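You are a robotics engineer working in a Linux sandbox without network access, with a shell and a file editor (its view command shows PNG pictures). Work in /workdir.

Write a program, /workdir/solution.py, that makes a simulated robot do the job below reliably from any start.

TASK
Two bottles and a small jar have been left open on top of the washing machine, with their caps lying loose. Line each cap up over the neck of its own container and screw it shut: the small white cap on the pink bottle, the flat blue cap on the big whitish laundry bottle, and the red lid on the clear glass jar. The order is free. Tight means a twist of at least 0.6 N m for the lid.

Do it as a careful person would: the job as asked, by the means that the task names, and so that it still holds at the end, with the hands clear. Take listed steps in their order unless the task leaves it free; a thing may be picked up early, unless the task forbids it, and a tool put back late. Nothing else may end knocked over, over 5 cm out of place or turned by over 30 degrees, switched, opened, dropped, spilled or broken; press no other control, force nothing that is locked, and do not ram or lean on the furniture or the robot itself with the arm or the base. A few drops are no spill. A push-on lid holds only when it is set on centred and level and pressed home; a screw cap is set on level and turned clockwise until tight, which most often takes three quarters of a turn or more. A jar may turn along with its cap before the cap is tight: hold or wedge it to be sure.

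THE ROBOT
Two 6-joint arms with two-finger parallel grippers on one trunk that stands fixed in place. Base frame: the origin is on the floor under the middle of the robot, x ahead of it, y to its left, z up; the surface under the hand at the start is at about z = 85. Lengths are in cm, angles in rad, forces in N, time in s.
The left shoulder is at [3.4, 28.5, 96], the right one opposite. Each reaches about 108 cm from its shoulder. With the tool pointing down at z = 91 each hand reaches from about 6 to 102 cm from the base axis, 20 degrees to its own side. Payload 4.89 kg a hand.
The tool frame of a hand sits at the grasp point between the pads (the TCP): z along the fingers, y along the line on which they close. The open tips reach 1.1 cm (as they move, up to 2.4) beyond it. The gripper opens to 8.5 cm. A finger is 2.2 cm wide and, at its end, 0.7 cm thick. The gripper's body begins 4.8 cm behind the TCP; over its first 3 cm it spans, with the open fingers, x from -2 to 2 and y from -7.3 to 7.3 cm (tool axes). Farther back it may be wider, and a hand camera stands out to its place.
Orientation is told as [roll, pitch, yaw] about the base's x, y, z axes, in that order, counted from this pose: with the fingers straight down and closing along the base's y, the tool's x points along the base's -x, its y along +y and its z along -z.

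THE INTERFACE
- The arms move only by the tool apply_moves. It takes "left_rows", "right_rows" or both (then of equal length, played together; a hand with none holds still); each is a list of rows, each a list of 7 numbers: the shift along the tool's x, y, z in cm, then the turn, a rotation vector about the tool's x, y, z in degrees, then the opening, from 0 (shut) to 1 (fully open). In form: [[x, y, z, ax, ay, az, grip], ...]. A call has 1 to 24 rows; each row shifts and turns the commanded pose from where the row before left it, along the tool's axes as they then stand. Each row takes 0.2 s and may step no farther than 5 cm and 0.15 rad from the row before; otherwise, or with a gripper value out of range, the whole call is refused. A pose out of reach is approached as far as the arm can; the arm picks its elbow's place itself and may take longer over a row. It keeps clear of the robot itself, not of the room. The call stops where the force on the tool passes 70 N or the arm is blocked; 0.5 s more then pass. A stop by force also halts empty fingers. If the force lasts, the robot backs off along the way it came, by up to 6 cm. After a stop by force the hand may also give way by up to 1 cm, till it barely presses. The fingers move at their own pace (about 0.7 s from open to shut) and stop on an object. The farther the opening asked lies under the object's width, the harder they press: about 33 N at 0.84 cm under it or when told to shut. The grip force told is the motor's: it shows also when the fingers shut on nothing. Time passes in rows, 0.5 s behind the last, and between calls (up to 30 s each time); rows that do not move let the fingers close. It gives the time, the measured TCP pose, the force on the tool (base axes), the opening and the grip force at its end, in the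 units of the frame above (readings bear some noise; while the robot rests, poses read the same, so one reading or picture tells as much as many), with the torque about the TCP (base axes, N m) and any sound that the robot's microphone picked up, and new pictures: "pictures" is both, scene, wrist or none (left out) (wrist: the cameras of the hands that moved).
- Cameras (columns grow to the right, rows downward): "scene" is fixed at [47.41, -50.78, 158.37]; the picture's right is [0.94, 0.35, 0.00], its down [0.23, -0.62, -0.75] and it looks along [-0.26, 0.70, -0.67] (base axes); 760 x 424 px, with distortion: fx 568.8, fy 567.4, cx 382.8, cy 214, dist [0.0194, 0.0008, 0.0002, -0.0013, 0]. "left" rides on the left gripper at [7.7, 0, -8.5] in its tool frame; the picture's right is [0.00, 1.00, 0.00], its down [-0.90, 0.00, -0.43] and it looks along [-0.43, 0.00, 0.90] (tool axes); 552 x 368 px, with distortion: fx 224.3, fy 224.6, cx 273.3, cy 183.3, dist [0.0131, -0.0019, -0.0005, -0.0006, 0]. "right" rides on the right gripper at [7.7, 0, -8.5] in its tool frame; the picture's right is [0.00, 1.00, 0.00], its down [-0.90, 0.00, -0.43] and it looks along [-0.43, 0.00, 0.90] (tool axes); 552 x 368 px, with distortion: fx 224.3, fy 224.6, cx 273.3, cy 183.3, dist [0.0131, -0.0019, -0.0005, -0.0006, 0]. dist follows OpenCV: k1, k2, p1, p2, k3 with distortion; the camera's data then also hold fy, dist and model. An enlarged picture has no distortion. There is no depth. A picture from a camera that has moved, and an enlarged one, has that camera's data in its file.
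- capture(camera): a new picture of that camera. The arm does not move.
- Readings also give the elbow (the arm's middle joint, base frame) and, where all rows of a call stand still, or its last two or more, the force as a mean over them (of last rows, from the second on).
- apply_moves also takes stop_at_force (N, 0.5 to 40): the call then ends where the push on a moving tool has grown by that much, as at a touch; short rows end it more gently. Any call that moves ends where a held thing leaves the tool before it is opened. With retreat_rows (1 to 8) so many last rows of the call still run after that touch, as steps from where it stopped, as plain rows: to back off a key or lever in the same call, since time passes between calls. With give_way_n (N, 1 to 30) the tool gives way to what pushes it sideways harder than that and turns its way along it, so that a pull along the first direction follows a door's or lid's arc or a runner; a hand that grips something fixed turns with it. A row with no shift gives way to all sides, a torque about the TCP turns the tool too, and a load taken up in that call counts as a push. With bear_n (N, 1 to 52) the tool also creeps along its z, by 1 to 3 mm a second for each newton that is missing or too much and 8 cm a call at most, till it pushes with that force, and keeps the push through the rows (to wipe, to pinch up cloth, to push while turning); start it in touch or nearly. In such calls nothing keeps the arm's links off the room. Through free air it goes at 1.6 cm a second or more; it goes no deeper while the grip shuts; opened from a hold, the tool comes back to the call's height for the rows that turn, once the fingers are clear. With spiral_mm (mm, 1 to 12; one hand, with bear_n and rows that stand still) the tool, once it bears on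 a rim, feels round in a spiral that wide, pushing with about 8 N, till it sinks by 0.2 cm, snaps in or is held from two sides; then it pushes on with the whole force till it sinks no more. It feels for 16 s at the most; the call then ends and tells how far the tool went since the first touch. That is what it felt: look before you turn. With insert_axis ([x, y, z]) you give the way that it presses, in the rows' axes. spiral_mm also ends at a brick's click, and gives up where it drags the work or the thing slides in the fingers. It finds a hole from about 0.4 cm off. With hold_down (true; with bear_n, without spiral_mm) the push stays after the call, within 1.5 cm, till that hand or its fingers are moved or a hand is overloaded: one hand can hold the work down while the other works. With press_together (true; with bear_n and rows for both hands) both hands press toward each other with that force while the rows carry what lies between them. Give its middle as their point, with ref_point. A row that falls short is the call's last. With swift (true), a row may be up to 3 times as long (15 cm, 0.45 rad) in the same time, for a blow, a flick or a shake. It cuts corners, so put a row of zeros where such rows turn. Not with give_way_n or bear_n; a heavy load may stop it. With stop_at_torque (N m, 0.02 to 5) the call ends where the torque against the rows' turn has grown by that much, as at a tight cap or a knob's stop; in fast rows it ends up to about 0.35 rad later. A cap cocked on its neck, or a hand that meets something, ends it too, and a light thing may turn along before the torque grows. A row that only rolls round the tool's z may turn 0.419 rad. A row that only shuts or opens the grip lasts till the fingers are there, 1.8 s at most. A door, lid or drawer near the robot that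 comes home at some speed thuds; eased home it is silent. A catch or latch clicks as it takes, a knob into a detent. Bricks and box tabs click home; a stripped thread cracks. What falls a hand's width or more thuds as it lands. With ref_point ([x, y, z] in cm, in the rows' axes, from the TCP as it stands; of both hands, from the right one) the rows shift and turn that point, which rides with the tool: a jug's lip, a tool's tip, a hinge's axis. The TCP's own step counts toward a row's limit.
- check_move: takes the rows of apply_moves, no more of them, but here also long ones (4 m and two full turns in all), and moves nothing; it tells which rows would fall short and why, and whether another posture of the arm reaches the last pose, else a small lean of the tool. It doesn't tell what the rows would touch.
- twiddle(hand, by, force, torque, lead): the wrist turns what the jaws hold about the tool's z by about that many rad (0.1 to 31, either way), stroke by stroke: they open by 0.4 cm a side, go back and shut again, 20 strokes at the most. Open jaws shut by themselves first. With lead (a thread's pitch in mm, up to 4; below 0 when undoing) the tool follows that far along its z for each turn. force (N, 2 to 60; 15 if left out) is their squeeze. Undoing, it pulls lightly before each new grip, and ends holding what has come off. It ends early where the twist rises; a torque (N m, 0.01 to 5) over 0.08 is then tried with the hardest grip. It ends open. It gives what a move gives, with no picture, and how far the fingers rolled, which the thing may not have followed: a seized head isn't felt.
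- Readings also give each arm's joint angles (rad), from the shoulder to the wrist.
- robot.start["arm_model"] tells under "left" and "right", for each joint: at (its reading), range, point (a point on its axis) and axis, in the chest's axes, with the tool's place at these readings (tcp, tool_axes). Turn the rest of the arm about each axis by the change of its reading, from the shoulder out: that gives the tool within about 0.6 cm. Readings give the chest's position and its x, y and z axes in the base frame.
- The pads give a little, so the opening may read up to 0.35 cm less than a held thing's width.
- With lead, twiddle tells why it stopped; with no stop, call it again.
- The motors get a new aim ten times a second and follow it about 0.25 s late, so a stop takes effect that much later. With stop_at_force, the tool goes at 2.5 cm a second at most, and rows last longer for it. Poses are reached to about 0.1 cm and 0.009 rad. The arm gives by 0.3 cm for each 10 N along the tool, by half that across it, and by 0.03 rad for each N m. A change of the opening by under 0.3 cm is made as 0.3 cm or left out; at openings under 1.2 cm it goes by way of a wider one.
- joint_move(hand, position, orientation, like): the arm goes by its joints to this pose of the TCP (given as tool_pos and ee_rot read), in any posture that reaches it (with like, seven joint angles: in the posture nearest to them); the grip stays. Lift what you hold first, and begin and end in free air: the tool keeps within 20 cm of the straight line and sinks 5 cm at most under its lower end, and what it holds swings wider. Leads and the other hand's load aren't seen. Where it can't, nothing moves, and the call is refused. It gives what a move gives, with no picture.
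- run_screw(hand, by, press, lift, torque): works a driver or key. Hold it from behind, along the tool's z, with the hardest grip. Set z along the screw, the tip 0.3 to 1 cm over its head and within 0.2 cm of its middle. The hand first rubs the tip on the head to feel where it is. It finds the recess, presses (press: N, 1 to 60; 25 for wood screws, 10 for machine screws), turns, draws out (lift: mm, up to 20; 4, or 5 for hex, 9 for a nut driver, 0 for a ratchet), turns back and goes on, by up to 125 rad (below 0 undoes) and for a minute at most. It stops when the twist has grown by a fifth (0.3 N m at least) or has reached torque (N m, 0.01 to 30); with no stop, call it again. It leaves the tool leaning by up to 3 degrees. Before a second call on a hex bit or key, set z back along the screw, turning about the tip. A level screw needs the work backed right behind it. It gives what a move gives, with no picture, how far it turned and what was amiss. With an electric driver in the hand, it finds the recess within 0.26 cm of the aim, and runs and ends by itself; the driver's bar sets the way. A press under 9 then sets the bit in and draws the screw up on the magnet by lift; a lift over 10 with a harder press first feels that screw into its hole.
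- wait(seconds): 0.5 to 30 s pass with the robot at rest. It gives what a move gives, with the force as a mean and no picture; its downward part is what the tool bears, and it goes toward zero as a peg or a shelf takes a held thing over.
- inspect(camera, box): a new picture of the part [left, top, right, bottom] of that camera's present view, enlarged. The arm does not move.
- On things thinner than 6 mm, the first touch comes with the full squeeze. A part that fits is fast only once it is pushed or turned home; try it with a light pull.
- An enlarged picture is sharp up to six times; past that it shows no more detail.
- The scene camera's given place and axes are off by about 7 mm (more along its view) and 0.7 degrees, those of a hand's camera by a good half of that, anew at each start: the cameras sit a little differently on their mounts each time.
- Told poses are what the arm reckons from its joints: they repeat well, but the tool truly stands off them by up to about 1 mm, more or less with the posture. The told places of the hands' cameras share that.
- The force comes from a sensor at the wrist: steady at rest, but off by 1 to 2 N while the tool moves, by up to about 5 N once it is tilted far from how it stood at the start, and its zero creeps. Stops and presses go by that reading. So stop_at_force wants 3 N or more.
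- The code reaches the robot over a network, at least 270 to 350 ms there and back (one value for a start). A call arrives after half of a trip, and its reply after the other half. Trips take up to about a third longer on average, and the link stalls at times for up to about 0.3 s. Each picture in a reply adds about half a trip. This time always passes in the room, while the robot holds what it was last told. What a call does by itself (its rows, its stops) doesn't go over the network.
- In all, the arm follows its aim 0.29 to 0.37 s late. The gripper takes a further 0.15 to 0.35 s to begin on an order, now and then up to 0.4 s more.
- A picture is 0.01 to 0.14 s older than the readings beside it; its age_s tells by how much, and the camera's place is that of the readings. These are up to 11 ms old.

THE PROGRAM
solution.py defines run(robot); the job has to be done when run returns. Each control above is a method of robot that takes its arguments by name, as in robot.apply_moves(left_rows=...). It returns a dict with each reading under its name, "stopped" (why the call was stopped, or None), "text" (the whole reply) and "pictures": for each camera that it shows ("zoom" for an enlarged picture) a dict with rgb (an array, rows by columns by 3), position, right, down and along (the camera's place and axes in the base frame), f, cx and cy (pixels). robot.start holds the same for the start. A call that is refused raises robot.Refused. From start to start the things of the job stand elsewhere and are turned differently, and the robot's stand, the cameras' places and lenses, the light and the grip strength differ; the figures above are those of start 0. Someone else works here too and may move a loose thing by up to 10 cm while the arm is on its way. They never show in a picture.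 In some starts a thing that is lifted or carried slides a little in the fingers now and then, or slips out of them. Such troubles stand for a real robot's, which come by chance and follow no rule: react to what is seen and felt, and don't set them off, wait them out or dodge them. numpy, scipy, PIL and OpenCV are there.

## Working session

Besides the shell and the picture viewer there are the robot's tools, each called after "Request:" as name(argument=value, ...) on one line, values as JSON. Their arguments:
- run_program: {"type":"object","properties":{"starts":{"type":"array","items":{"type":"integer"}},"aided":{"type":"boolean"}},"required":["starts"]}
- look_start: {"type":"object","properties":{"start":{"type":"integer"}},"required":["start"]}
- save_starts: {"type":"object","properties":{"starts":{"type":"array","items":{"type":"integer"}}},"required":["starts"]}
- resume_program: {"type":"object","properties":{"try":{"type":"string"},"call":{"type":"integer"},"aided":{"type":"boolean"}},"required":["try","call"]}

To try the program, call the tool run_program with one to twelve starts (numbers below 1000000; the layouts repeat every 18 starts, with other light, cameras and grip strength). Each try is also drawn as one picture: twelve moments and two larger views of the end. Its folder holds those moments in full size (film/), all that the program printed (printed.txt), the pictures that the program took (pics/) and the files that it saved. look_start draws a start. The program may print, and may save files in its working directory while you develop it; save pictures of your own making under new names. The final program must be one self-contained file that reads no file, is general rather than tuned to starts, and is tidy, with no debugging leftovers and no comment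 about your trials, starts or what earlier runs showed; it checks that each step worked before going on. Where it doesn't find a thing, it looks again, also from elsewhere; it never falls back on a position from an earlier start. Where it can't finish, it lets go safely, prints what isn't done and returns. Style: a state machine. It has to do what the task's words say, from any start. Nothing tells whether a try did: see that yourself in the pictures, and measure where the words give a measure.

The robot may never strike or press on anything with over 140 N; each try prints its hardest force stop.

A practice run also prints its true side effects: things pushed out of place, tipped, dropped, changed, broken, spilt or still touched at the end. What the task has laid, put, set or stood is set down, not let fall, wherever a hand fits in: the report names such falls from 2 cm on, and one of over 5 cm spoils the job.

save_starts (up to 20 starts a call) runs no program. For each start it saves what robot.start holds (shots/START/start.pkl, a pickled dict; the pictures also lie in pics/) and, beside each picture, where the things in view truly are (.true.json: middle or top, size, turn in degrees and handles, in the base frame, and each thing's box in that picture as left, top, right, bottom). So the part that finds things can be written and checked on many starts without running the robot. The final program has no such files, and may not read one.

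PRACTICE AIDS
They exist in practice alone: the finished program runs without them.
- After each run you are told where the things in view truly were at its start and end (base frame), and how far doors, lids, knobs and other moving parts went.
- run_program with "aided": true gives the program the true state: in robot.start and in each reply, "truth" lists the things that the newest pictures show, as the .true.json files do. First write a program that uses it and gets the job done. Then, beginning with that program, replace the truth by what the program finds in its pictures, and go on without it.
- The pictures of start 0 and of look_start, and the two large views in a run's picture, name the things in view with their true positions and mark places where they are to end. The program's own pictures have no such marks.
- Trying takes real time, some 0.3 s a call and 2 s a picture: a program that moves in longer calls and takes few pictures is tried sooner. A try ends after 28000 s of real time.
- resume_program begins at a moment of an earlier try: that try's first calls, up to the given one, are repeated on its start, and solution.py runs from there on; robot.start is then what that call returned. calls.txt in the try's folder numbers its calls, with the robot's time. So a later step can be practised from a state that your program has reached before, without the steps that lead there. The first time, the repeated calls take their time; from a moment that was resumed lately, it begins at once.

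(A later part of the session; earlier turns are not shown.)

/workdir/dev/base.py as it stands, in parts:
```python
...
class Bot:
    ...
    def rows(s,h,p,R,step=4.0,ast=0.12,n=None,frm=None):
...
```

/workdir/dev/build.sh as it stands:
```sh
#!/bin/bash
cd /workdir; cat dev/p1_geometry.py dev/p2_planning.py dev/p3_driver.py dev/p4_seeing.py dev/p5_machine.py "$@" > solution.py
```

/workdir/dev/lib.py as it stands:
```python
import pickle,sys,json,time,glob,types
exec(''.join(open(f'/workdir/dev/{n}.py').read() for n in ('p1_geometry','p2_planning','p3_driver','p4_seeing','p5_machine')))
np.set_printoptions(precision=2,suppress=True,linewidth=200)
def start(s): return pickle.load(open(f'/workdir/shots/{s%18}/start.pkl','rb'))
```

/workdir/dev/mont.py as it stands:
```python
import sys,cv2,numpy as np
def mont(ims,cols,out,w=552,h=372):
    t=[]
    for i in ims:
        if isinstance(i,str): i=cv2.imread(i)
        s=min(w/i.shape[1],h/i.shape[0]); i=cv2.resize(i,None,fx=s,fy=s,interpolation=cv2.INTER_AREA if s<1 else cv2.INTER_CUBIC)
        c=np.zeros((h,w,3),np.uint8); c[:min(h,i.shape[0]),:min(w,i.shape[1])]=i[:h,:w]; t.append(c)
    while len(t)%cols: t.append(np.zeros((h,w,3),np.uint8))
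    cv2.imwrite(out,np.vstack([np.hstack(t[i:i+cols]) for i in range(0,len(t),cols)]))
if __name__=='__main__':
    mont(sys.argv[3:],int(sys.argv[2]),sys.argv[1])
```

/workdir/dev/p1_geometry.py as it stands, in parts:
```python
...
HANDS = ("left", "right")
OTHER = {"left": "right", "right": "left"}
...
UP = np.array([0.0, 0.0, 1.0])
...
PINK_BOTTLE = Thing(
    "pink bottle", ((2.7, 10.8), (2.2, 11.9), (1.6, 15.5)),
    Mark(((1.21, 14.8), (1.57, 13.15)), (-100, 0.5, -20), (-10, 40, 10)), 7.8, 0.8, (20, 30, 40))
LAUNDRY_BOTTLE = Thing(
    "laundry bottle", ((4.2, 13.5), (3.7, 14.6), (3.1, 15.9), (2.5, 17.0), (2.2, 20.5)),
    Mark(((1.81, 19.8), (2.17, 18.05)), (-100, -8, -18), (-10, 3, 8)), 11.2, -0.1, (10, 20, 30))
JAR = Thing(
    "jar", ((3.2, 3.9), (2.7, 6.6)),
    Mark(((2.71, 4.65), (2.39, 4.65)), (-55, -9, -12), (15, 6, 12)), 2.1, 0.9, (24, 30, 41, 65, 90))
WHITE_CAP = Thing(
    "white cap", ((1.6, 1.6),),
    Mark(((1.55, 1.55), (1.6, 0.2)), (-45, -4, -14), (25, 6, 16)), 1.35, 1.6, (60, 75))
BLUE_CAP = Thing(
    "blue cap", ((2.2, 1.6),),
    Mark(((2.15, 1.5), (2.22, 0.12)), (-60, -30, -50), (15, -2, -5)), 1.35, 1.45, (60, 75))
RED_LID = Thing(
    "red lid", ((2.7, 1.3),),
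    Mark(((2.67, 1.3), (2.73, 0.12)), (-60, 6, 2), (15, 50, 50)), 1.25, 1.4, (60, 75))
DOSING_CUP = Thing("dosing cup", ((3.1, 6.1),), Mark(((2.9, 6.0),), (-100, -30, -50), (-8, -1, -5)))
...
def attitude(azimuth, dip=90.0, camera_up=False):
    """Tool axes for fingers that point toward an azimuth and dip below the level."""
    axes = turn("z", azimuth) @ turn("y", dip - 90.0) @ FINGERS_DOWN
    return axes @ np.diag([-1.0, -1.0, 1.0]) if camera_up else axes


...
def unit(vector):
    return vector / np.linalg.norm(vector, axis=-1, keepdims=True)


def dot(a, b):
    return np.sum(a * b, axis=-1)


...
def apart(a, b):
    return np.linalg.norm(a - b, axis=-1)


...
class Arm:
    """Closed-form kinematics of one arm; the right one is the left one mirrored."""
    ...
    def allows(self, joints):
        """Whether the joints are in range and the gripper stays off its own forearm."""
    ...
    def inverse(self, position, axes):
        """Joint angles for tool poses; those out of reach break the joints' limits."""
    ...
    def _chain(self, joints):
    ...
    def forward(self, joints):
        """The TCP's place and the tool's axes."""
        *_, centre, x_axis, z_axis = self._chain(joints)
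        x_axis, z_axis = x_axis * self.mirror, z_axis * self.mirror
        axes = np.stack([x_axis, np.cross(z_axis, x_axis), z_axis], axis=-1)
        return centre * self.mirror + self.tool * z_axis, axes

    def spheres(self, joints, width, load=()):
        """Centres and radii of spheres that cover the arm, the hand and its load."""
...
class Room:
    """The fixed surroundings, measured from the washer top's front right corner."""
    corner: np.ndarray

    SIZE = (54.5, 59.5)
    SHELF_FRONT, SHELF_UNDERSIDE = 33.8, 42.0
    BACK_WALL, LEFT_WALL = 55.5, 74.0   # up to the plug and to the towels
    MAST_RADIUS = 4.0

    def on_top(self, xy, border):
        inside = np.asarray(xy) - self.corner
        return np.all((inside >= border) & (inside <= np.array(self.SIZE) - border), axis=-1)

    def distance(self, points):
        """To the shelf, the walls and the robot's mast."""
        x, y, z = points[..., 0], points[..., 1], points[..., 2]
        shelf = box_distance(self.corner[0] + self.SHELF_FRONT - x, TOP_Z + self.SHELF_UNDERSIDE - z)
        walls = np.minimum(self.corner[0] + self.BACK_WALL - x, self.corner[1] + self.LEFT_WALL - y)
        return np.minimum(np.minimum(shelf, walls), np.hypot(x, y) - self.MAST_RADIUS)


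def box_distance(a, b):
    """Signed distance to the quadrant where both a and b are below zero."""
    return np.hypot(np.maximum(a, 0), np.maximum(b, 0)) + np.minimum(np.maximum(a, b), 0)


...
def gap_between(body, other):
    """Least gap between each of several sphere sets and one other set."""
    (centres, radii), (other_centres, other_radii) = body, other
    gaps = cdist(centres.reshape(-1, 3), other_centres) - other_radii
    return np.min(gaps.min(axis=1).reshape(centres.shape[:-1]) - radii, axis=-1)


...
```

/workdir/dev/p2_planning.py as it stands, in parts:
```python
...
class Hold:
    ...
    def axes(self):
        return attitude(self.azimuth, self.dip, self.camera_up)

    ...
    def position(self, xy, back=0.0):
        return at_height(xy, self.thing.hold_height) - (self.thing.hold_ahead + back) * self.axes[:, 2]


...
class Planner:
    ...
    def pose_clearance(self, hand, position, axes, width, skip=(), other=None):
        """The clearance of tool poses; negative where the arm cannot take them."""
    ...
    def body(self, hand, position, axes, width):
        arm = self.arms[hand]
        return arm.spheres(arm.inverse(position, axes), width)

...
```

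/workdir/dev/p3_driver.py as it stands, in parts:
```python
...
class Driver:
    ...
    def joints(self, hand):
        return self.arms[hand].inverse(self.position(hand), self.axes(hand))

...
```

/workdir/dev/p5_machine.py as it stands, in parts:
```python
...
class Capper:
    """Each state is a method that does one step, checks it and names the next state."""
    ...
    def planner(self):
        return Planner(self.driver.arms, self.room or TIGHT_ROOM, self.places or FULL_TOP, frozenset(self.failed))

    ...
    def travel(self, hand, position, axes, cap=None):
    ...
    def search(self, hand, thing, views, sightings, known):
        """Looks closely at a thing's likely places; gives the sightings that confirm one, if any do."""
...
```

```bash
cd /workdir; ls runs/013_start1/pics; python3 dev/mont.py v/m.png 2 $(ls runs/013_start1/pics/*.png | grep -v 000_); cat > v/a.py <<'EOF'
exec(open('dev/lib.py').read())
import re,collections
out=pickle.load(open('runs/013_start1/chk.pkl','rb')); st=start(1); A={h:Arm(h,st) for h in HANDS}
print(collections.Counter(re.sub(r'[-\d.]+','#',o[3])[:200] for o in out).most_common(12))
EOF
python3 v/a.py
```

```text
000_left.json
000_left.png
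000_right.json
000_right.png
000_scene.json
000_scene.png
193_right.json
193_right.png
195_right.json
195_right.png
201_left.json
201_left.png
205_left.json
205_left.png
[('every row is in reach', 132), ("right hand would fall short: row # (row #: the arm would meet the robot's body; short by # cm and # rad; no clear posture reaches the last pose from here; it does with the tool turned by [#, #, #] rad", 5), ('left hand would fall short: row # (row #: the arm would meet the other arm; short by # cm and # rad; no clear posture reaches the last pose from here; it does with the tool turned by [#, #, #] rad abo', 2), ("left hand would fall short: row #, #, #, #, #, #, #, #, #, # (row #: the arm would meet the robot's body; short by # cm and # rad; no clear posture reaches the last pose from here; it does with the to", 2), ("left hand would fall short: row # (row #: the arm would meet the robot's body; short by # cm and # rad; no clear posture reaches the last pose from here; it does with the tool turned by [#, #, #] rad ", 2), ("left hand would fall short: row #, #, #, #, # (row #: the arm would meet the robot's body; short by # cm and # rad; no clear posture reaches the last pose from here; it does with the tool turned by [#", 2), ('left hand would fall short: row #, #, #, #, # (row #: the arm would meet the other arm; short by # cm and # rad; another posture of the arm reaches the last pose)', 2), ("left hand would fall short: row #, #, #, #, #, # (row #: the arm would meet the robot's body; short by # cm and # rad; no clear posture reaches the last pose from here; it does with the tool turned by", 2), ('left hand would fall short: row #, #, # (row #: the arm would meet the other arm; short by # cm and # rad; no clear posture reaches the last pose from here; it does with the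 tool turned by [#, #, #] r', 2), ("left hand would fall short: row #, #, #, #, #, #, #, #, #, #, # (row #: the arm would meet the robot's body; short by # cm and # rad; no clear posture reaches the last pose from here; it does with the", 2), ("left hand would fall short: row #, # (row #: the arm would meet the robot's body; short by # cm and # rad; another posture of the arm reaches the last pose)", 1), ('left hand would fall short: row #, #, #, #, #, # (row #: the arm would meet the other arm; short by # cm and # rad; no clear posture reaches the last pose from here; it does with the tool turned by [#', 1)]
```

View /workdir/v/m.png

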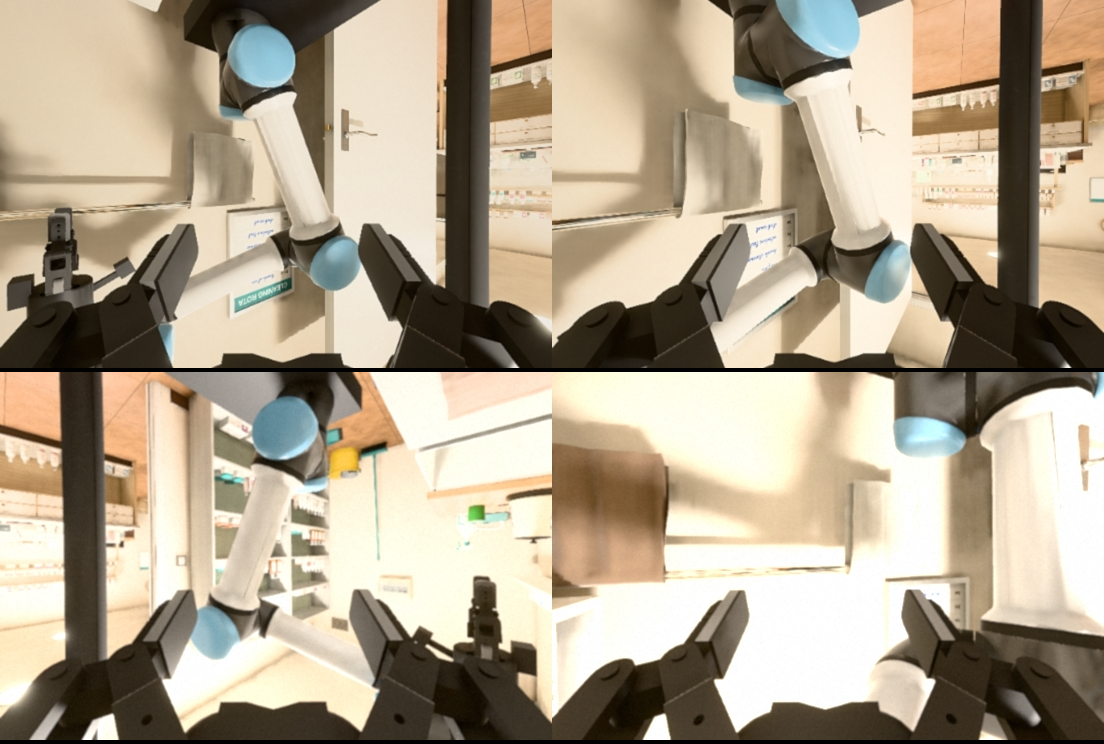

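```bash
cd /workdir; cat > v/a.py <<'EOF'
exec(open('dev/lib.py').read())
import re
def cam(n):
    return json.load(open(glob.glob(f'runs/013_start1/pics/{n}_*.json')[0]))
def ray(n,u,v):
    c=cam(n); K=np.array([[c['f'],0,c['cx']],[0,c['fy'],c['cy']],[0,0,1]])
    x,y=cv2.undistortPoints(np.array([[[u,v]]],float),K,np.array(c['dist']))[0,0]
    return np.array(c['position']),unit(x*np.array(c['right'])+y*np.array(c['down'])+np.array(c['along']))
def tri2(*obs):
    A=[];b=[]
    for o in obs:
        p,d=ray(*o); n=np.array([-d[1],d[0]])/np.hypot(*d[:2]); A.append(n); b.append(n@p[:2])
    x=np.linalg.lstsq(np.array(A),np.array(b),rcond=None)[0]; return x,np.array(A)@x-b
print('door hinge edge',tri2((193,437,120),(195,360,120)))
print('door free edge',tri2((193,334,120),(195,289,260)))
print('handle plate',tri2((193,345,130),(195,307,118),(205,533,85)))
print('mast',tri2((193,470,120),(195,461,120),(201,85,130)), 'edges',tri2((193,448,120),(195,438,120)),tri2((193,491,120),(195,484,120)))
out=pickle.load(open('runs/013_start1/chk.pkl','rb')); st=start(1); A={h:Arm(h,st) for h in HANDS}
for h,J,oj,t in out:
    m=re.search(r'\(row (\d+): ([^;]*); short by ([\d.]+)',t)
    b=A[h].spheres(J,8.5); ob=A[OTHER[h]].spheres(oj,8.5); go=gap_between(b,ob)
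    if m:
        k=int(m[1])-1; g=np.hypot(b[0][k,:,0]+7,b[0][k,:,1])-b[1]; i=g.argmin()
        print(h[0],k,m[2][-14:],m[3],'mast7',g.min().round(1),i,b[0][k,i],'other',go[max(k-1,0):k+1],'low',(b[0][k,:,2]-b[1]).min().round(1),J[k], A[h].allows(J[k]))
EOF
python3 v/a.py
```

```text
door hinge edge (array([-131.29,   34.79]), array([-0., -0.]))
door free edge (array([-43.95,  48.72]), array([-0., -0.]))
handle plate (array([-35.31,  37.93]), array([-0.  , -0.22,  0.22]))
mast (array([-10.98,  -0.37]), array([-0.01,  0.28, -0.27])) edges (array([-12.96,   2.91]), array([ 0., -0.])) (array([-10.29,  -2.89]), array([0., 0.]))
l 23  the other arm 1.7 mast7 11.2 24 [  6.25  -8.16 112.64] other [2.35 0.78] low 87.9 [1.29 0.44 1.76 1.41 2.29 2.57] True
l 22 e robot's body 0.3 mast7 3.2 8 [ -4.35   8.99 120.73] other [21.36 21.21] low 96.7 [-1.24 -0.95  1.85  0.94  1.32 -1.35] True
l 14 e robot's body 1.0 mast7 3.3 6 [-13.57   6.89 116.21] other [24.46 23.15] low 95.6 [-0.69 -1.08  2.17  1.33  0.95  1.31] True
l 18  the other arm 0.7 mast7 14.3 6 [  9.21  12.58 129.87] other [ 2.08 -1.42] low 99.0 [0.94 0.65 0.67 0.91 1.71 2.28] True
l 23 e robot's body 1.1 mast7 12.5 6 [  8.36  10.59 128.11] other [17.6  15.83] low 88.7 [ 1.01  0.71  1.6   2.12  2.75 -1.36] True
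l 19 e robot's body 0.6 mast7 5.6 6 [-15.13   8.61 117.51] other [25.42 24.78] low 95.9 [-0.63 -1.04  2.43  1.41  1.17 -1.25] True
l 21 e robot's body 1.6 mast7 6.4 4 [-14.15   9.49 101.81] other [27.5  26.87] low 92.2 [-0.65 -1.41  2.55  0.84  0.65  1.1 ] True
l 19  the other arm 0.4 mast7 14.9 6 [  9.67  12.93 130.12] other [ 1.74 -0.22] low 97.3 [0.92 0.64 1.09 1.5  1.85 1.91] True
l 19  the other arm 1.7 mast7 14.8 6 [  9.66  12.73 129.96] other [ 1.  -1.1] low 99.0 [0.92 0.65 1.07 1.47 2.21 1.68] True
l 19 e robot's body 1.7 mast7 6.1 6 [-17.97   5.49 106.78] other [26.75 25.75] low 93.2 [-0.65 -1.31  2.33  1.09  1.22  1.49] True
l 16  the other arm 0.6 mast7 15.2 6 [  6.17  16.92 133.34] other [ 2.62 -0.18] low 99.8 [0.94 0.5  1.14 1.19 2.12 1.73] True
l 18 e robot's body 1.1 mast7 2.7 8 [ -4.86   8.64 120.04] other [20.79 20.51] low 96.5 [-1.23 -0.97  1.93  0.53  0.78  0.79] True
l 18 e robot's body 1.4 mast7 3.0 6 [-10.24   8.66 121.46] other [23.65 22.8 ] low 96.9 [-0.71 -0.93  2.49  1.69  1.2   1.55] True
l 23 e robot's body 1.2 mast7 8.2 7 [ -1.3   13.24 127.44] other [25.13 25.09] low 87.3 [-1.05 -0.74  2.68  1.78  1.31 -2.13] True
l 17 e robot's body 0.5 mast7 2.2 6 [ -8.36   8.31 122.12] other [23.14 22.25] low 97.0 [-0.75 -0.91  1.95  1.02  1.15 -1.17] True
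l 18 e robot's body 0.8 mast7 4.8 7 [ -2.2    9.88 123.75] other [22.63 22.02] low 97.4 [-1.08 -0.86  2.34  1.16  1.34 -1.99] True
l 14 e robot's body 1.1 mast7 2.3 6 [ -8.29   8.43 122.31] other [23.38 22.3 ] low 97.1 [-0.75 -0.9   2.23  1.29  1.4  -1.06] True
l 21  the other arm 1.9 mast7 14.4 6 [ 11.03  10.05 127.26] other [ 1.06 -0.24] low 96.1 [0.94 0.74 0.94 1.27 1.89 2.33] True
l 21  the other arm 1.6 mast7 14.0 6 [  8.81  12.58 129.9 ] other [-0.06 -3.23] low 99.0 [ 0.95  0.65  0.7   0.82  1.76 -0.28] True
l 23  the other arm 2.7 mast7 7.0 24 [ 3.58 -4.11 96.4 ] other [3.93 1.65] low 92.0 [1.33 0.59 1.98 3.87 2.09 0.14] True
l 13 e robot's body 0.4 mast7 4.0 6 [-11.22   9.27 121.62] other [24.56 23.35] low 96.9 [-0.68 -0.92  1.99  1.07  1.36  0.98] True
l 19  the other arm 1.3 mast7 13.7 6 [  8.39  12.68 130.03] other [ 1.   -1.97] low 99.0 [0.97 0.64 0.68 0.95 1.86 2.13] True
l 20 e robot's body 0.3 mast7 6.0 6 [-16.85   7.14 112.92] other [26.09 25.13] low 94.7 [-0.63 -1.16  2.36  2.18  0.71  2.43] True
l 13 e robot's body 1.6 mast7 1.7 6 [ -8.34   7.81 121.47] other [23.14 22.02] low 96.9 [-0.77 -0.93  2.05  0.74  1.38 -1.55] True
l 21  the other arm 0.5 mast7 14.7 6 [ 10.01  12.18 129.44] other [ 1.51 -1.21] low 98.9 [0.93 0.67 0.67 0.59 1.35 0.21] True
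l 12 e robot's body 1.2 mast7 1.7 6 [ -7.56   7.85 121.95] other [23.13 21.92] low 97.0 [-0.78 -0.91  2.16  0.67  1.16 -1.44] True
r 16 e robot's body 0.7 mast7 0.9 6 [ -3.86  -6.37 121.6 ] other [20.8  19.96] low 96.9 [-0.89 -0.92  1.93  0.63  1.25  0.51] True
r 23 e robot's body 1.0 mast7 9.5 6 [ -1.31 -14.66 130.95] other [26.06 25.47] low 98.6 [-0.76 -0.61  2.35  1.07  1.25 -2.77] True
r 23 e robot's body 0.8 mast7 2.4 7 [ -2.34  -7.28 120.35] other [18.82 18.24] low 96.6 [-1.11 -0.96  1.76 -0.04  0.84  0.53] True
r 20 e robot's body 0.3 mast7 3.5 6 [ -9.92  -9.24 122.38] other [23.68 22.8 ] low 97.1 [-0.7  -0.9   2.06  1.41  0.99  1.78] True
r 17 e robot's body 1.0 mast7 5.6 6 [-10.4  -11.27 124.45] other [25.13 24.06] low 97.5 [-0.65 -0.84  2.39  1.28  1.36 -1.84] True
r 21  the other arm 0.8 mast7 15.3 6 [ 13.14  -7.54 123.98] other [1.68 0.15] low 97.5 [0.94 0.85 0.62 0.81 1.53 0.07] True
r 21 e robot's body 0.7 mast7 1.6 7 [ -3.42  -6.88 119.36] other [18.44 17.73] low 96.3 [-1.09 -0.99  1.88  0.21  0.54 -2.14] True
r 23  the other arm 2.3 mast7 6.7 6 [ -1.23 -11.57 128.31] other [-0.31 -3.08] low 98.6 [1.31 0.71 1.05 0.69 2.56 2.71] True
r 23 e robot's body 1.1 mast7 7.0 29 [  2.26  -6.5  147.88] other [21.23 20.63] low 100.5 [ 1.25 -0.35  1.75  1.82  2.29 -2.16] True
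r 13 e robot's body 1.1 mast7 0.7 6 [ -3.68  -6.11 121.3 ] other [20.87 19.85] low 96.8 [-0.9  -0.93  2.01  1.01  1.41 -1.08] True
r 23 e robot's body 0.7 mast7 10.8 6 [  6.96  -9.7  127.27] other [11.07  8.18] low 94.0 [1.07 0.74 1.57 3.14 2.62 0.67] True
r 23 e robot's body 0.5 mast7 8.5 6 [  1.23 -12.23 129.37] other [3.09 3.07] low 98.8 [ 1.22  0.67  0.94  1.44  2.77 -1.39] True
```

```bash
cd /workdir; python3 - <<'EOF'
from PIL import Image
a=Image.open('runs/013_start1/pics/000_scene.png').crop((0,0,200,200)).resize((600,600),Image.LANCZOS)
b=Image.open('runs/013_start1/pics/193_right.png').crop((300,0,500,200)).resize((600,600),Image.LANCZOS)
o=Image.new('RGB',(1200,600)); o.paste(a,(0,0)); o.paste(b,(600,0)); o.save('v/m.png')
EOF
```

```text
(no output)
```

View /workdir/v/m.png

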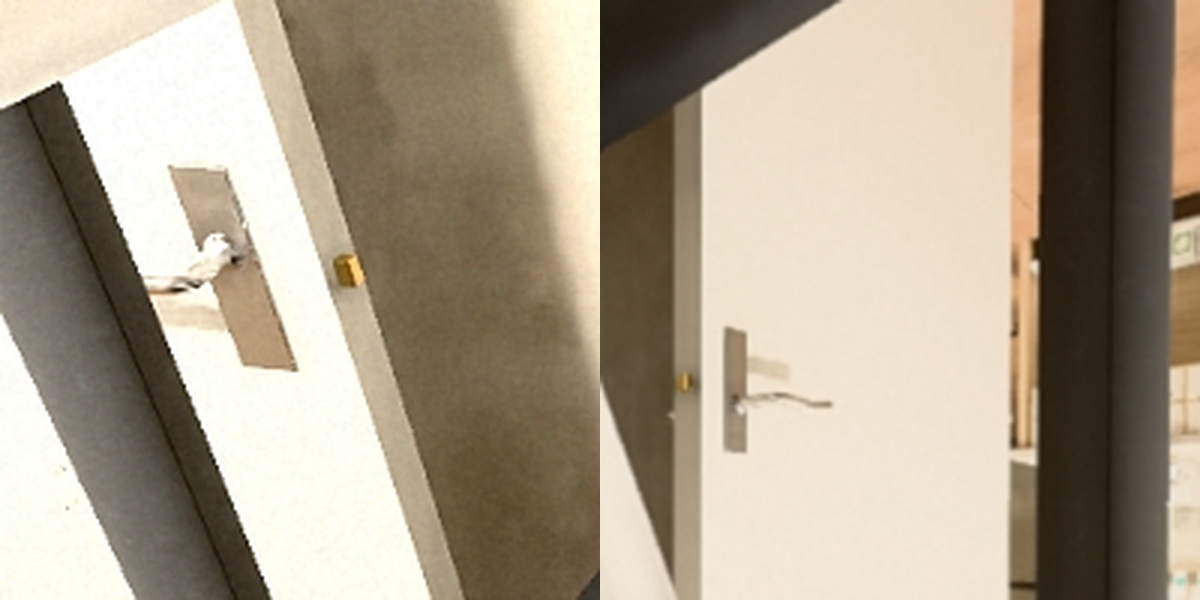

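```bash
cd /workdir; cat > v/a.py <<'EOF'
exec(open('dev/lib.py').read())
import re
def cam(n):
    return json.load(open(f'runs/013_start1/pics/{n}.json'))
def ray(n,u,v):
    c=cam(n); K=np.array([[c['f'],0,c['cx']],[0,c['fy'],c['cy']],[0,0,1]])
    x,y=cv2.undistortPoints(np.array([[[u,v]]],float),K,np.array(c['dist']))[0,0]
    return np.array(c['position']),unit(x*np.array(c['right'])+y*np.array(c['down'])+np.array(c['along']))
def tri(*obs):
    A=0;b=0
    for o in obs:
        p,d=ray(*o); M=np.eye(3)-np.outer(d,d); A=A+M; b=b+M@p
    x=np.linalg.solve(A,b); return x,[np.linalg.norm(np.cross(x-ray(*o)[0],ray(*o)[1])).round(2) for o in obs]
S='000_scene';R='193_right'
print('latch',tri((S,116,90),(R,328.3,127.3)))
print('plate',tri((S,227/3,168/3),(R,300+124/3,451/3)),tri((S,169/3,166/3),(R,300+147/3,452/3)),tri((S,297/3,372/3),(R,300+124/3,327/3)))
print(ray(R,437,120),ray('195_right',360,120))
out=pickle.load(open('runs/013_start1/chk.pkl','rb')); st=start(1); A={h:Arm(h,st) for h in HANDS}
# mast: rows that passed / failed
ok=[];bad=[]
for h,J,oj,t in out:
    m=re.search(r'\(row (\d+): ([^;]*); short by ([\d.]+)',t); b=A[h].spheres(J,8.5)
    k=int(m[1])-1 if m else 24
    ok.append(b[0][:k])
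    if m and 'body' in m[2]: bad.append((b[0][k],float(m[3]),J[k]))
ok=np.vstack(ok); r=b[1]
for mx in (-6,-8,-9,-10,-11,-12,-13):
    f=lambda c:(np.hypot(c[...,0]-mx,c[...,1])-r).min(axis=-1)
    print(mx,'passed min',np.sort(f(ok))[:6].round(1),'failed',np.sort([f(c) for c,_,_ in bad]).round(1))
for c,s,j in bad:
    g=np.hypot(c[:,0]+11,c[:,1])-r
    if g.min()>5: print(s,j,g.min().round(1),c[g.argmin()])
EOF
python3 v/a.py
```

```text
latch (array([-25.4 ,  38.65, 101.12]), [np.float64(1.01), np.float64(1.01)])
plate (array([-30.33,  36.9 , 108.55]), [np.float64(0.99), np.float64(0.99)]) (array([-33.93,  36.25, 108.52]), [np.float64(1.1), np.float64(1.1)]) (array([-29.62,  36.21,  94.57]), [np.float64(0.74), np.float64(0.74)])
(array([ 36.92,  -8.21, 118.59]), array([-0.95,  0.24, -0.22])) (array([ 39.35,   8.71, 118.7 ]), array([-0.96,  0.15, -0.24]))
-6 passed min [1.  1.5 1.5 1.6 1.7 1.7] failed [ 0.3  0.5  1.1  1.8  1.9  2.   2.4  2.5  2.5  2.9  3.4  3.8  4.   4.4  4.4  5.9  6.2  6.3  6.8  7.   7.   7.9  8.   9.2 10.  11.6]
-8 passed min [2.1 2.1 2.5 2.7 2.7 2.8] failed [ 1.3  1.4  1.6  1.7  2.1  2.1  2.2  2.7  2.7  3.   3.   3.2  3.5  3.6  5.   5.2  5.2  5.3  5.3  5.5  7.8  8.6  9.1  9.9 11.6 13.3]
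-9 passed min [2.4 2.4 2.9 2.9 3.1 3.2] failed [ 1.6  1.8  1.9  2.   2.1  2.1  2.3  2.5  2.7  3.1  3.3  3.4  3.7  3.9  4.3  4.4  4.4  4.6  5.2  5.8  8.7  9.1  9.7 10.4 12.5 14.1]
-10 passed min [2.9 2.9 3.  3.2 3.4 3.4] failed [ 1.6  1.8  2.   2.3  2.4  2.5  2.6  2.6  3.   3.2  3.3  3.5  3.7  3.8  3.8  3.9  4.2  4.4  5.1  6.4  9.6  9.6 10.4 10.8 13.3 15. ]
-11 passed min [3.2 3.2 3.3 3.4 3.4 3.5] failed [ 1.2  2.   2.4  2.5  2.5  2.7  2.7  2.9  3.   3.1  3.1  3.3  3.4  3.4  3.9  4.4  4.4  5.   5.1  7.  10.2 10.5 11.1 11.4 14.2 15.9]
-12 passed min [2.9 3.4 3.5 3.5 3.5 3.6] failed [ 0.9  1.9  2.1  2.4  2.4  2.6  2.8  2.9  3.   3.   3.1  3.3  4.1  4.1  4.1  4.7  5.   5.2  5.6  7.4 10.8 11.4 11.8 11.9 15.1 16.8]
-13 passed min [2.6 2.8 2.8 3.3 3.5 3.9] failed [ 0.7  1.2  1.3  1.9  2.7  2.9  2.9  3.2  3.3  3.4  3.5  3.5  4.4  4.9  4.9  5.   5.4  5.7  6.3  7.7 11.4 12.3 12.5 12.6 16.  17.6]
1.1 [ 1.01  0.71  1.6   2.12  2.75 -1.36] 15.9 [  8.36  10.59 128.11]
1.2 [-1.05 -0.74  2.68  1.78  1.31 -2.13] 10.2 [ -1.3   13.24 127.44]
0.8 [-1.08 -0.86  2.34  1.16  1.34 -1.99] 7.0 [ -2.2    9.88 123.75]
1.0 [-0.76 -0.61  2.35  1.07  1.25 -2.77] 11.4 [ -1.31 -14.66 130.95]
1.0 [-0.65 -0.84  2.39  1.28  1.36 -1.84] 5.1 [-10.4  -11.27 124.45]
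1.1 [ 1.25 -0.35  1.75  1.82  2.29 -2.16] 10.5 [  2.26  -6.5  147.88]
0.7 [1.07 0.74 1.57 3.14 2.62 0.67] 14.2 [  6.96  -9.7  127.27]
0.5 [ 1.22  0.67  0.94  1.44  2.77 -1.39] 11.1 [  1.23 -12.23 129.37]
```

```bash
cd /workdir; cat > v/a.py <<'EOF'
exec(open('dev/lib.py').read())
import re
out=pickle.load(open(sys.argv[1],'rb')); st=start(1); A={h:Arm(h,st) for h in HANDS}
def feats(h,J,oj):
    a=A[h]; c,r=a.spheres(J,8.5); c=c*a.mirror
    across,elbow,fore,link,centre,_,z=a._chain(J)
    hand=slice(33,None); wrist=slice(19,None)
    def seg(p,s,e):
        d=e-s; t=np.clip(dot(p-s[...,None,:],d[...,None,:])/dot(d,d)[...,None],0,1); return np.linalg.norm(p-s[...,None,:]-t[...,None]*d[...,None,:],axis=-1)
    sh=np.broadcast_to(a.base,across.shape)
    f={}
    f['mast']=(np.hypot(c[...,0]+11,c[...,1])-r).min(-1)
    f['upper']=(seg(c[...,wrist,:],sh-13.8*across,elbow-13.8*across)-r[wrist]-5.5).min(-1)
    f['base']=(seg(c[...,wrist,:],sh+UP*1,sh-UP*20)-r[wrist]-6.5).min(-1)
    f['fore']=(seg(c[...,hand,:],elbow-.7*across,fore-.7*across)-r[hand]-4.5).min(-1)
    f['obase']=(seg(c,(sh+UP*1)*[1,-1,1],(sh-UP*20)*[1,-1,1])-r-6.5).min(-1)
    f['other']=gap_between((c*a.mirror,r),A[OTHER[h]].spheres(oj,8.5))
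    f['z']=(c[...,2]-r).min(-1)
    return f
P={};F=[]
for h,J,oj,t in out:
    m=re.search(r'\(row (\d+): ([^;]*); short by ([\d.]+)',t); f=feats(h,J,oj)
    k=int(m[1])-1 if m else 24
    for n in f: P.setdefault(n,[]).extend(f[n][:k])
    if m: F.append((h,m[2][-9:],m[3],{n:round(float(f[n][k]),1) for n in f},J[k],A[h].allows(J[k])))
print({n:np.sort(v)[[0,2,5,10]].round(1) for n,v in P.items()})
for x in F:
    if x[3]['mast']>3.6 and x[3]['other']>2 and x[5]: print(*x)
EOF
python3 v/a.py runs/013_start1/chk.pkl
```

```text
{'mast': array([3.2, 3.3, 3.5, 3.9]), 'upper': array([2.6, 3.6, 4. , 5.2]), 'base': array([ 5.1,  7.2,  8.8, 10.1]), 'fore': array([0.4, 0.5, 0.7, 1.1]), 'obase': array([11.4, 12.5, 12.7, 14.6]), 'other': array([-0.7, -0.2,  0.8,  1.5]), 'z': array([77.8, 78.2, 79.5, 81.8])}
left ot's body 0.3 {'mast': 5.0, 'upper': 16.9, 'base': 24.6, 'fore': 11.8, 'obase': 39.6, 'other': 21.2, 'z': 96.7} [-1.24 -0.95  1.85  0.94  1.32 -1.35] True
left ot's body 1.1 {'mast': 15.9, 'upper': 27.5, 'base': 45.6, 'fore': 2.2, 'obase': 19.2, 'other': 15.8, 'z': 88.7} [ 1.01  0.71  1.6   2.12  2.75 -1.36] True
left ot's body 1.1 {'mast': 4.4, 'upper': 16.4, 'base': 28.2, 'fore': 14.4, 'obase': 38.8, 'other': 20.5, 'z': 96.5} [-1.23 -0.97  1.93  0.53  0.78  0.79] True
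left ot's body 1.2 {'mast': 10.2, 'upper': 2.9, 'base': 7.3, 'fore': 11.9, 'obase': 47.4, 'other': 25.1, 'z': 87.3} [-1.05 -0.74  2.68  1.78  1.31 -2.13] True
left ot's body 0.8 {'mast': 7.0, 'upper': 2.0, 'base': 10.7, 'fore': 11.7, 'obase': 42.9, 'other': 22.0, 'z': 97.4} [-1.08 -0.86  2.34  1.16  1.34 -1.99] True
right ot's body 1.0 {'mast': 11.4, 'upper': 1.2, 'base': 9.2, 'fore': 12.2, 'obase': 53.8, 'other': 25.5, 'z': 98.6} [-0.76 -0.61  2.35  1.07  1.25 -2.77] True
right ot's body 0.8 {'mast': 4.4, 'upper': 13.7, 'base': 31.2, 'fore': 12.9, 'obase': 39.2, 'other': 18.2, 'z': 96.6} [-1.11 -0.96  1.76 -0.04  0.84  0.53] True
right ot's body 1.0 {'mast': 5.1, 'upper': 2.1, 'base': 10.7, 'fore': 11.6, 'obase': 49.4, 'other': 24.1, 'z': 97.5} [-0.65 -0.84  2.39  1.28  1.36 -1.84] True
right ot's body 0.7 {'mast': 3.9, 'upper': 16.8, 'base': 27.1, 'fore': 15.0, 'obase': 38.3, 'other': 17.7, 'z': 96.3} [-1.09 -0.99  1.88  0.21  0.54 -2.14] True
right ot's body 1.1 {'mast': 10.5, 'upper': 26.7, 'base': 40.5, 'fore': 4.8, 'obase': 47.0, 'other': 20.6, 'z': 100.5} [ 1.25 -0.35  1.75  1.82  2.29 -2.16] True
right ot's body 0.7 {'mast': 14.2, 'upper': 29.3, 'base': 47.0, 'fore': 1.8, 'obase': 18.8, 'other': 8.2, 'z': 94.0} [1.07 0.74 1.57 3.14 2.62 0.67] True
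right ot's body 0.5 {'mast': 11.1, 'upper': 27.3, 'base': 61.1, 'fore': 1.8, 'obase': 22.1, 'other': 3.1, 'z': 98.8} [ 1.22  0.67  0.94  1.44  2.77 -1.39] True
```

```bash
cd /workdir; python3 - <<'EOF'
import re
p='dev/p1_geometry.py'; s=open(p).read()
s=s.replace('''    MAST_RADIUS = 4.0
''','''    DOOR_EDGE = (-51.0, 40.0)           # the open door stands behind and to the left of this
    MAST, MAST_RADIUS = (-11.0, 0.0), 4.5
''')
s=s.replace('''        """To the shelf, the walls and the robot's mast."""''','''        """To the shelf, the walls, the door and the robot's mast."""''')
s=s.replace('''        return np.minimum(np.minimum(shelf, walls), np.hypot(x, y) - self.MAST_RADIUS)''','''        door = box_distance(x - self.corner[0] - self.DOOR_EDGE[0], self.corner[1] + self.DOOR_EDGE[1] - y)
        return np.min([shelf, walls, door, apart(points[..., :2], self.MAST) - self.MAST_RADIUS], axis=0)''')
open(p,'w').write(s)
EOF
cat > v/probe.py <<'EOF'

def run(robot):
    import pickle
    C=Capper(robot); d=C.driver; rng=np.random.default_rng(0); out=[]
    C.room=Room(np.array([26,-18.])); C.places={PINK_BOTTLE:np.array([64,22.5]),LAUNDRY_BOTTLE:np.array([49.1,-5.4]),JAR:np.array([63.2,9.5]),DOSING_CUP:np.array([70,-8.]),BLUE_CAP:np.array([38,20.9]),WHITE_CAP:np.array([38,5.9]),RED_LID:np.array([37,-7.1])}
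    def check(hand,j1):
        arm=d.arms[hand]; J=np.linspace(d.joints(hand),j1,25)[1:]; P,Rs=arm.forward(J); pos,ax,rows=d.position(hand),d.axes(hand),[]
        for a,bb in zip(P,Rs):
            rows.append([*map(float,ax.T@(a-pos)),*map(float,Rotation.from_matrix(ax.T@bb).as_rotvec(degrees=True)),1.0]); pos,ax=a,bb
        try: out.append((hand,J,d.joints(OTHER[hand]),robot.check_move(**{hand+'_rows':rows})['text']))
        except robot.Refused as e: print(e)
    def home(h): C.travel(h,np.array([42,30,122.])*d.arms[h].mirror,attitude(0))
    home('left'); home('right'); C.travel('right',np.array([36,-55,110.]),attitude(0))
    arm=d.arms['left']; n=0
    while n<500:
        p=rng.uniform([25,-20,86],[65,40,128]); R=attitude(rng.uniform(-180,180),rng.uniform(10,90),rng.random()<.5); j1=arm.inverse(p,R)
        if np.any(j1<arm.low) or np.any(j1>arm.high): continue
        c,r=arm.spheres(j1,8.5)
        if (c[:,2]-r).min()<84: continue
        across,elbow,fore,*_=arm._chain(j1)
        near=gap_between((c[33:],r[33:]),(c[9:19],r[9:19]))<4 or gap_between((c[19:],r[19:]),(c[:6],r[:6]))<6 or (np.hypot(c[:,0]+11,c[:,1])-r).min()<8 or abs(j1[4]-1.57)>0.9
        if near or n%10==0: n+=1; check('left',j1)
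    home('right')
    for k in range(10):
        h=HANDS[k%2]; o=OTHER[h]
        while True:
            p=rng.uniform([38,-12,90],[60,30,100]); R=attitude(rng.uniform(-180,180),rng.uniform(10,35),rng.random()<.4)
            if C.planner().pose_clearance(h,p[None],R[None],8.5,other=d.body(o))[0]<4: continue
            try: C.travel(h,p,R); break
            except Trouble as e: print(e)
        n=0; arm=d.arms[o]; other=d.body(h)
        for _ in range(4000):
            j1=arm.inverse(rng.uniform([28,-18,87],[60,32,115]),attitude(rng.uniform(-180,180)))
            if arm.allows(j1) and -4<gap_between(arm.spheres(j1,8.5),other)<2:
                check(o,j1); n+=1
                if n==35: break
        home(h)
    pickle.dump(out,open('chk.pkl','wb'))
EOF
dev/build.sh v/probe.py
```

```text
(no output)
```

Request:
run_program(starts=[1], aided=true)

```text
start 1: the program ran to its end; ended at 421 s after 892 calls; force stops 0; side effects: none; picture: runs/014_start1/film.png
truly, at the start (base frame, cm): polish remover bottle middle [64.0, 22.5, 92.4], turned 71.0 degrees; laundry liquid bottle middle [49.1, -5.4, 94.9], turned 18.0 degrees; blend jar middle [63.2, 9.5, 88.0], turned 126.0 degrees; hand towel middle [61.5, 58.3, 115.2], its own corners [[51.1, 57.0, 103.3], [72.0, 56.3, 104.3], [70.9, 60.2, 103.7], [50.6, 58.9, 104.8]], 8% lying open; wash powder box middle [67.9, 12.9, 140.5], turned -89.0 degrees; wash powder box middle [67.9, -5.6, 140.5], turned -89.0 degrees; stain soak bottle middle [66.7, -22.8, 139.7], turned -82.0 degrees; lid middle [38.0, 20.9, 85.8], turned -90.0 degrees; lid middle [37.0, -7.1, 85.6], turned -90.0 degrees; lid middle [38.0, 5.9, 85.8], turned -90.0 degrees
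truly, at the end (base frame, cm): polish remover bottle middle [64.0, 22.5, 92.4], turned 71.0 degrees; laundry liquid bottle middle [49.1, -5.4, 94.9], turned 18.0 degrees; blend jar middle [63.2, 9.5, 88.0], turned 126.0 degrees; stain soak bottle middle [66.7, -22.8, 139.7], turned -82.0 degrees; hand towel middle [61.5, 58.3, 115.2], its own corners [[51.1, 57.0, 103.3], [72.0, 56.3, 104.3], [70.9, 60.2, 103.7], [50.6, 58.9, 104.8]], 8% lying open; wash powder box middle [67.9, 12.9, 140.5], turned -89.0 degrees; lid middle [38.0, 20.9, 85.8], turned -90.0 degrees; wash powder box middle [67.9, -5.6, 140.5], turned -89.0 degrees; used towel middle [49.1, -49.1, 85.3], its own corners [[32.2, -34.7, 85.3], [34.6, -64.8, 85.4], [65.0, -63.0, 85.3], [62.5, -32.8, 85.4]], 100% lying open; lid middle [37.0, -7.1, 85.6], turned -90.0 degrees; lid middle [38.0, 5.9, 85.8], turned -90.0 degrees
truly, parts that move: tumble dryer program dial turns from 0 (shut) to 315 (open) degrees: 0 at the start, 0 to 0 on the way, 0 at the end; tumble dryer water tank slides from 0 (shut) to 200 (open) mm: 0 at the start, 0 to 0 on the way, 0 at the end; washing machine soap drawer slides from 0 (shut) to 200 (open) mm: 0 at the start, 0 to 0 on the way, 0 at the end; washing machine program dial turns from 0 (shut) to 315 (open) degrees: 0 at the start, 0 to 0 on the way, 0 at the end
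the right hand did not get to its place (it fell short)
the right hand did not get to its place (it fell short)
```

```bash
cd /workdir; cat > v/b.py <<'EOF'
exec(open('v/a.py').read().split("P={};F=[]")[0])
np.set_printoptions(precision=1)
P={};F=[]
for h,J,oj,t in out:
    m=re.search(r'\(row (\d+): ([^;]*); short by ([\d.]+)',t); f=feats(h,J,oj)
    a=A[h]; c,r=a.spheres(J,8.5); oc,orr=A[OTHER[h]].spheres(oj,8.5); L=r>4
    f['ll']=gap_between((c[:,L],r[L]),(oc[L],orr[L])); f['hh']=gap_between((c[:,~L],r[~L]),(oc[~L],orr[~L]))
    f['lh']=np.minimum(gap_between((c[:,L],r[L]),(oc[~L],orr[~L])),gap_between((c[:,~L],r[~L]),(oc[L],orr[L])))
    f['swing']=J[:,4]; f['allows']=a.allows(J)
    k=int(m[1])-1 if m else 24
    for n in f: P.setdefault(n,[]).extend(f[n][:k])
    if m: F.append(dict(why=m[2][-9:],short=float(m[3]),J=J[k],**{n:round(float(f[n][k]),1) for n in f}))
P={n:np.array(v) for n,v in P.items()}
print({n:np.sort(v)[[0,3,10,30]].round(1) for n,v in P.items() if n!='allows'})
import collections; print(collections.Counter(f['why'] for f in F))
O=[f for f in F if f['why']=='other arm']
for key in ('ll','lh','hh'):
    print(key,np.sort([f[key] for f in O if f[key]==min(f['ll'],f['lh'],f['hh'])])[-25:])
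B=[f for f in F if 'body' in f['why']]
print('mast',np.sort([f['mast'] for f in B if f['upper']>6 and f['fore']>7])[-14:])
print('upper',np.sort([f['upper'] for f in B if f['mast']>6 and f['fore']>7])[-14:])
print('fore',np.sort([f['fore'] for f in B if f['mast']>6 and f['upper']>6])[-44:])
np.set_printoptions(precision=2)
for f in B:
    if f['mast']>5.2 and f['upper']>4 and f['allows']: print(f['short'],f['J'],{k:f[k] for k in('mast','upper','base','fore','z')})
for f in F:
    if f['why'] not in('other arm',"ot's body"): print(f['why'],f['J'],f['allows'])
EOF
python3 v/b.py runs/014_start1/chk.pkl | cut -c1-420 | head -70
```

```text
{'mast': array([3. , 3.9, 4.3, 5.6]), 'upper': array([-0.7,  0.3,  1.9,  3.4]), 'base': array([3.5, 4.4, 5.5, 7.3]), 'fore': array([-3.6, -2.8, -2.5, -1.8]), 'obase': array([14.4, 15.7, 17.9, 20.7]), 'other': array([-4.5, -4.3, -3.9, -3.1]), 'z': array([84. , 84.2, 84.9, 85.8]), 'll': array([-1.5, -1. , -0.1,  0.8]), 'hh': array([-4.5, -4.3, -3.9, -3.1]), 'lh': array([-3.5, -3. , -2.4, -1.2]), 'swing': array([0.3, 0.
Counter({'other arm': 217, "ot's body": 50})
ll [0.3 0.4 0.5 0.6 0.6 0.6 0.7 0.8 1.1 1.1 1.3 1.3 1.4 1.7 1.7 1.7 1.8 1.8 2.  2.  3.2 3.3 3.7 3.7 5.2]
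lh [0.6 0.6 0.7 0.7 0.7 0.8 0.8 0.8 0.8 0.8 0.8 0.9 0.9 1.  1.  1.  1.  1.1 1.1 1.2 1.3 1.4 1.4 1.5 2.1]
hh [-3.1 -3.  -2.9 -2.9 -2.8 -2.3 -2.2 -1.8 -1.7 -1.7 -1.4 -1.1 -1.1 -1.  -0.8 -0.7 -0.6 -0.1  0.1  0.8  1. ]
mast [1.7 2.3 2.8 2.8 2.9 3.2 3.3 3.5 3.7 4.9]
upper [2.6]
fore [1.1 1.2 1.4 1.4 1.5 1.6 1.6 1.6 1.7 1.7 1.7 1.8 1.8 1.8 1.8 1.8 1.8 1.9 1.9 2.  2.  2.  2.  2.  2.  2.  2.  2.1 2.1 2.1 2.1 2.1 2.2 2.2 2.2 2.4]
0.6 [ 0.98 -0.1   1.74  1.96  2.57 -1.95] {'mast': 20.9, 'upper': 26.8, 'base': 41.1, 'fore': 2.0, 'z': 101.1}
2.0 [1.19 0.27 2.01 2.73 2.59 0.99] {'mast': 14.8, 'upper': 24.2, 'base': 32.8, 'fore': 1.8, 'z': 100.3}
1.8 [ 0.88  0.46  2.24  3.07  2.65 -1.77] {'mast': 19.1, 'upper': 19.6, 'base': 24.9, 'fore': 1.6, 'z': 89.3}
1.2 [ 0.8   0.73  1.57  2.42  2.66 -1.57] {'mast': 22.1, 'upper': 28.0, 'base': 46.4, 'fore': 2.2, 'z': 89.7}
2.9 [0.87 0.67 0.98 1.57 2.66 1.45] {'mast': 19.6, 'upper': 27.3, 'base': 60.3, 'fore': 1.7, 'z': 98.8}
0.5 [ 0.69 -0.12  2.04  2.56  2.56  0.85] {'mast': 27.5, 'upper': 23.3, 'base': 31.2, 'fore': 2.0, 'z': 101.1}
0.4 [0.28 0.02 2.21 2.37 2.58 1.21] {'mast': 24.6, 'upper': 19.7, 'base': 25.6, 'fore': 2.0, 'z': 100.1}
0.5 [0.83 0.11 1.84 2.79 2.62 0.61] {'mast': 24.0, 'upper': 26.7, 'base': 38.1, 'fore': 2.1, 'z': 101.1}
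1.7 [1.07 0.03 2.11 2.52 2.59 0.96] {'mast': 17.5, 'upper': 22.0, 'base': 29.1, 'fore': 1.8, 'z': 101.1}
0.4 [ 0.82 -0.15  2.61  2.94  2.58  1.01] {'mast': 22.8, 'upper': 8.1, 'base': 10.4, 'fore': 1.9, 'z': 96.8}
1.1 [ 0.63  0.35  1.76  2.68  2.59 -2.21] {'mast': 23.3, 'upper': 27.4, 'base': 40.5, 'fore': 1.8, 'z': 100.5}
0.6 [0.63 0.19 1.59 1.94 2.57 1.19] {'mast': 23.2, 'upper': 27.4, 'base': 45.6, 'fore': 2.0, 'z': 100.9}
0.5 [ 0.3  -0.1   1.87  2.44  2.6   0.77] {'mast': 24.2, 'upper': 25.9, 'base': 37.0, 'fore': 1.8, 'z': 101.1}
0.7 [ 0.67  0.19  2.11  2.7   2.57 -1.96] {'mast': 23.0, 'upper': 22.1, 'base': 29.1, 'fore': 2.0, 'z': 100.9}
0.4 [ 0.68 -0.87  2.51  2.11  2.57  0.97] {'mast': 23.9, 'upper': 11.3, 'base': 13.6, 'fore': 2.0, 'z': 97.3}
1.0 [ 0.63  0.17  2.04  2.71  2.6  -1.91] {'mast': 23.3, 'upper': 23.5, 'base': 31.5, 'fore': 1.8, 'z': 101.0}
3.0 [0.87 0.94 1.05 2.19 2.6  1.35] {'mast': 20.9, 'upper': 27.7, 'base': 58.9, 'fore': 2.1, 'z': 90.6}
0.9 [ 0.76 -0.39  2.02  1.81  2.71 -1.64] {'mast': 24.8, 'upper': 23.5, 'base': 31.9, 'fore': 1.5, 'z': 100.3}
0.6 [ 0.92  0.12  1.63  1.84  2.66 -1.61] {'mast': 24.1, 'upper': 27.3, 'base': 44.7, 'fore': 2.1, 'z': 101.1}
1.1 [ 0.42  0.46  2.19  2.91  2.68 -1.64] {'mast': 26.1, 'upper': 20.4, 'base': 26.4, 'fore': 1.7, 'z': 89.1}
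0.3 [ 0.73  0.64  1.47  2.45  2.56 -1.83] {'mast': 23.4, 'upper': 28.1, 'base': 49.0, 'fore': 2.4, 'z': 98.9}
2.8 [ 1.2   0.47  1.78  2.75  2.59 -1.99] {'mast': 15.2, 'upper': 27.3, 'base': 40.2, 'fore': 1.8, 'z': 100.0}
0.6 [ 0.59  0.4   1.49  2.65  2.56 -2.03] {'mast': 24.3, 'upper': 28.4, 'base': 48.5, 'fore': 2.1, 'z': 100.3}
2.1 [0.79 0.43 1.37 2.47 2.58 0.82] {'mast': 20.7, 'upper': 28.1, 'base': 51.4, 'fore': 1.9, 'z': 100.2}
1.1 [ 0.42  0.38  1.75  2.21  2.73 -1.54] {'mast': 26.1, 'upper': 26.9, 'base': 41.1, 'fore': 1.6, 'z': 100.4}
0.7 [ 0.84  0.04  2.04  2.03  2.71 -1.51] {'mast': 25.6, 'upper': 23.0, 'base': 31.3, 'fore': 2.0, 'z': 101.1}
0.2 [ 0.46 -0.08  2.14  2.01  2.73 -1.46] {'mast': 25.0, 'upper': 21.1, 'base': 27.8, 'fore': 2.0, 'z': 101.1}
0.5 [0.72 0.31 1.82 2.21 2.55 1.14] {'mast': 21.9, 'upper': 26.2, 'base': 38.8, 'fore': 2.2, 'z': 100.4}
0.3 [0.77 0.01 2.24 2.34 2.55 1.13] {'mast': 25.8, 'upper': 19.0, 'base': 24.5, 'fore': 2.2, 'z': 98.8}
2.0 [0.77 0.48 1.66 2.94 2.69 0.61] {'mast': 21.2, 'upper': 28.6, 'base': 44.1, 'fore': 1.7, 'z': 99.9}
```

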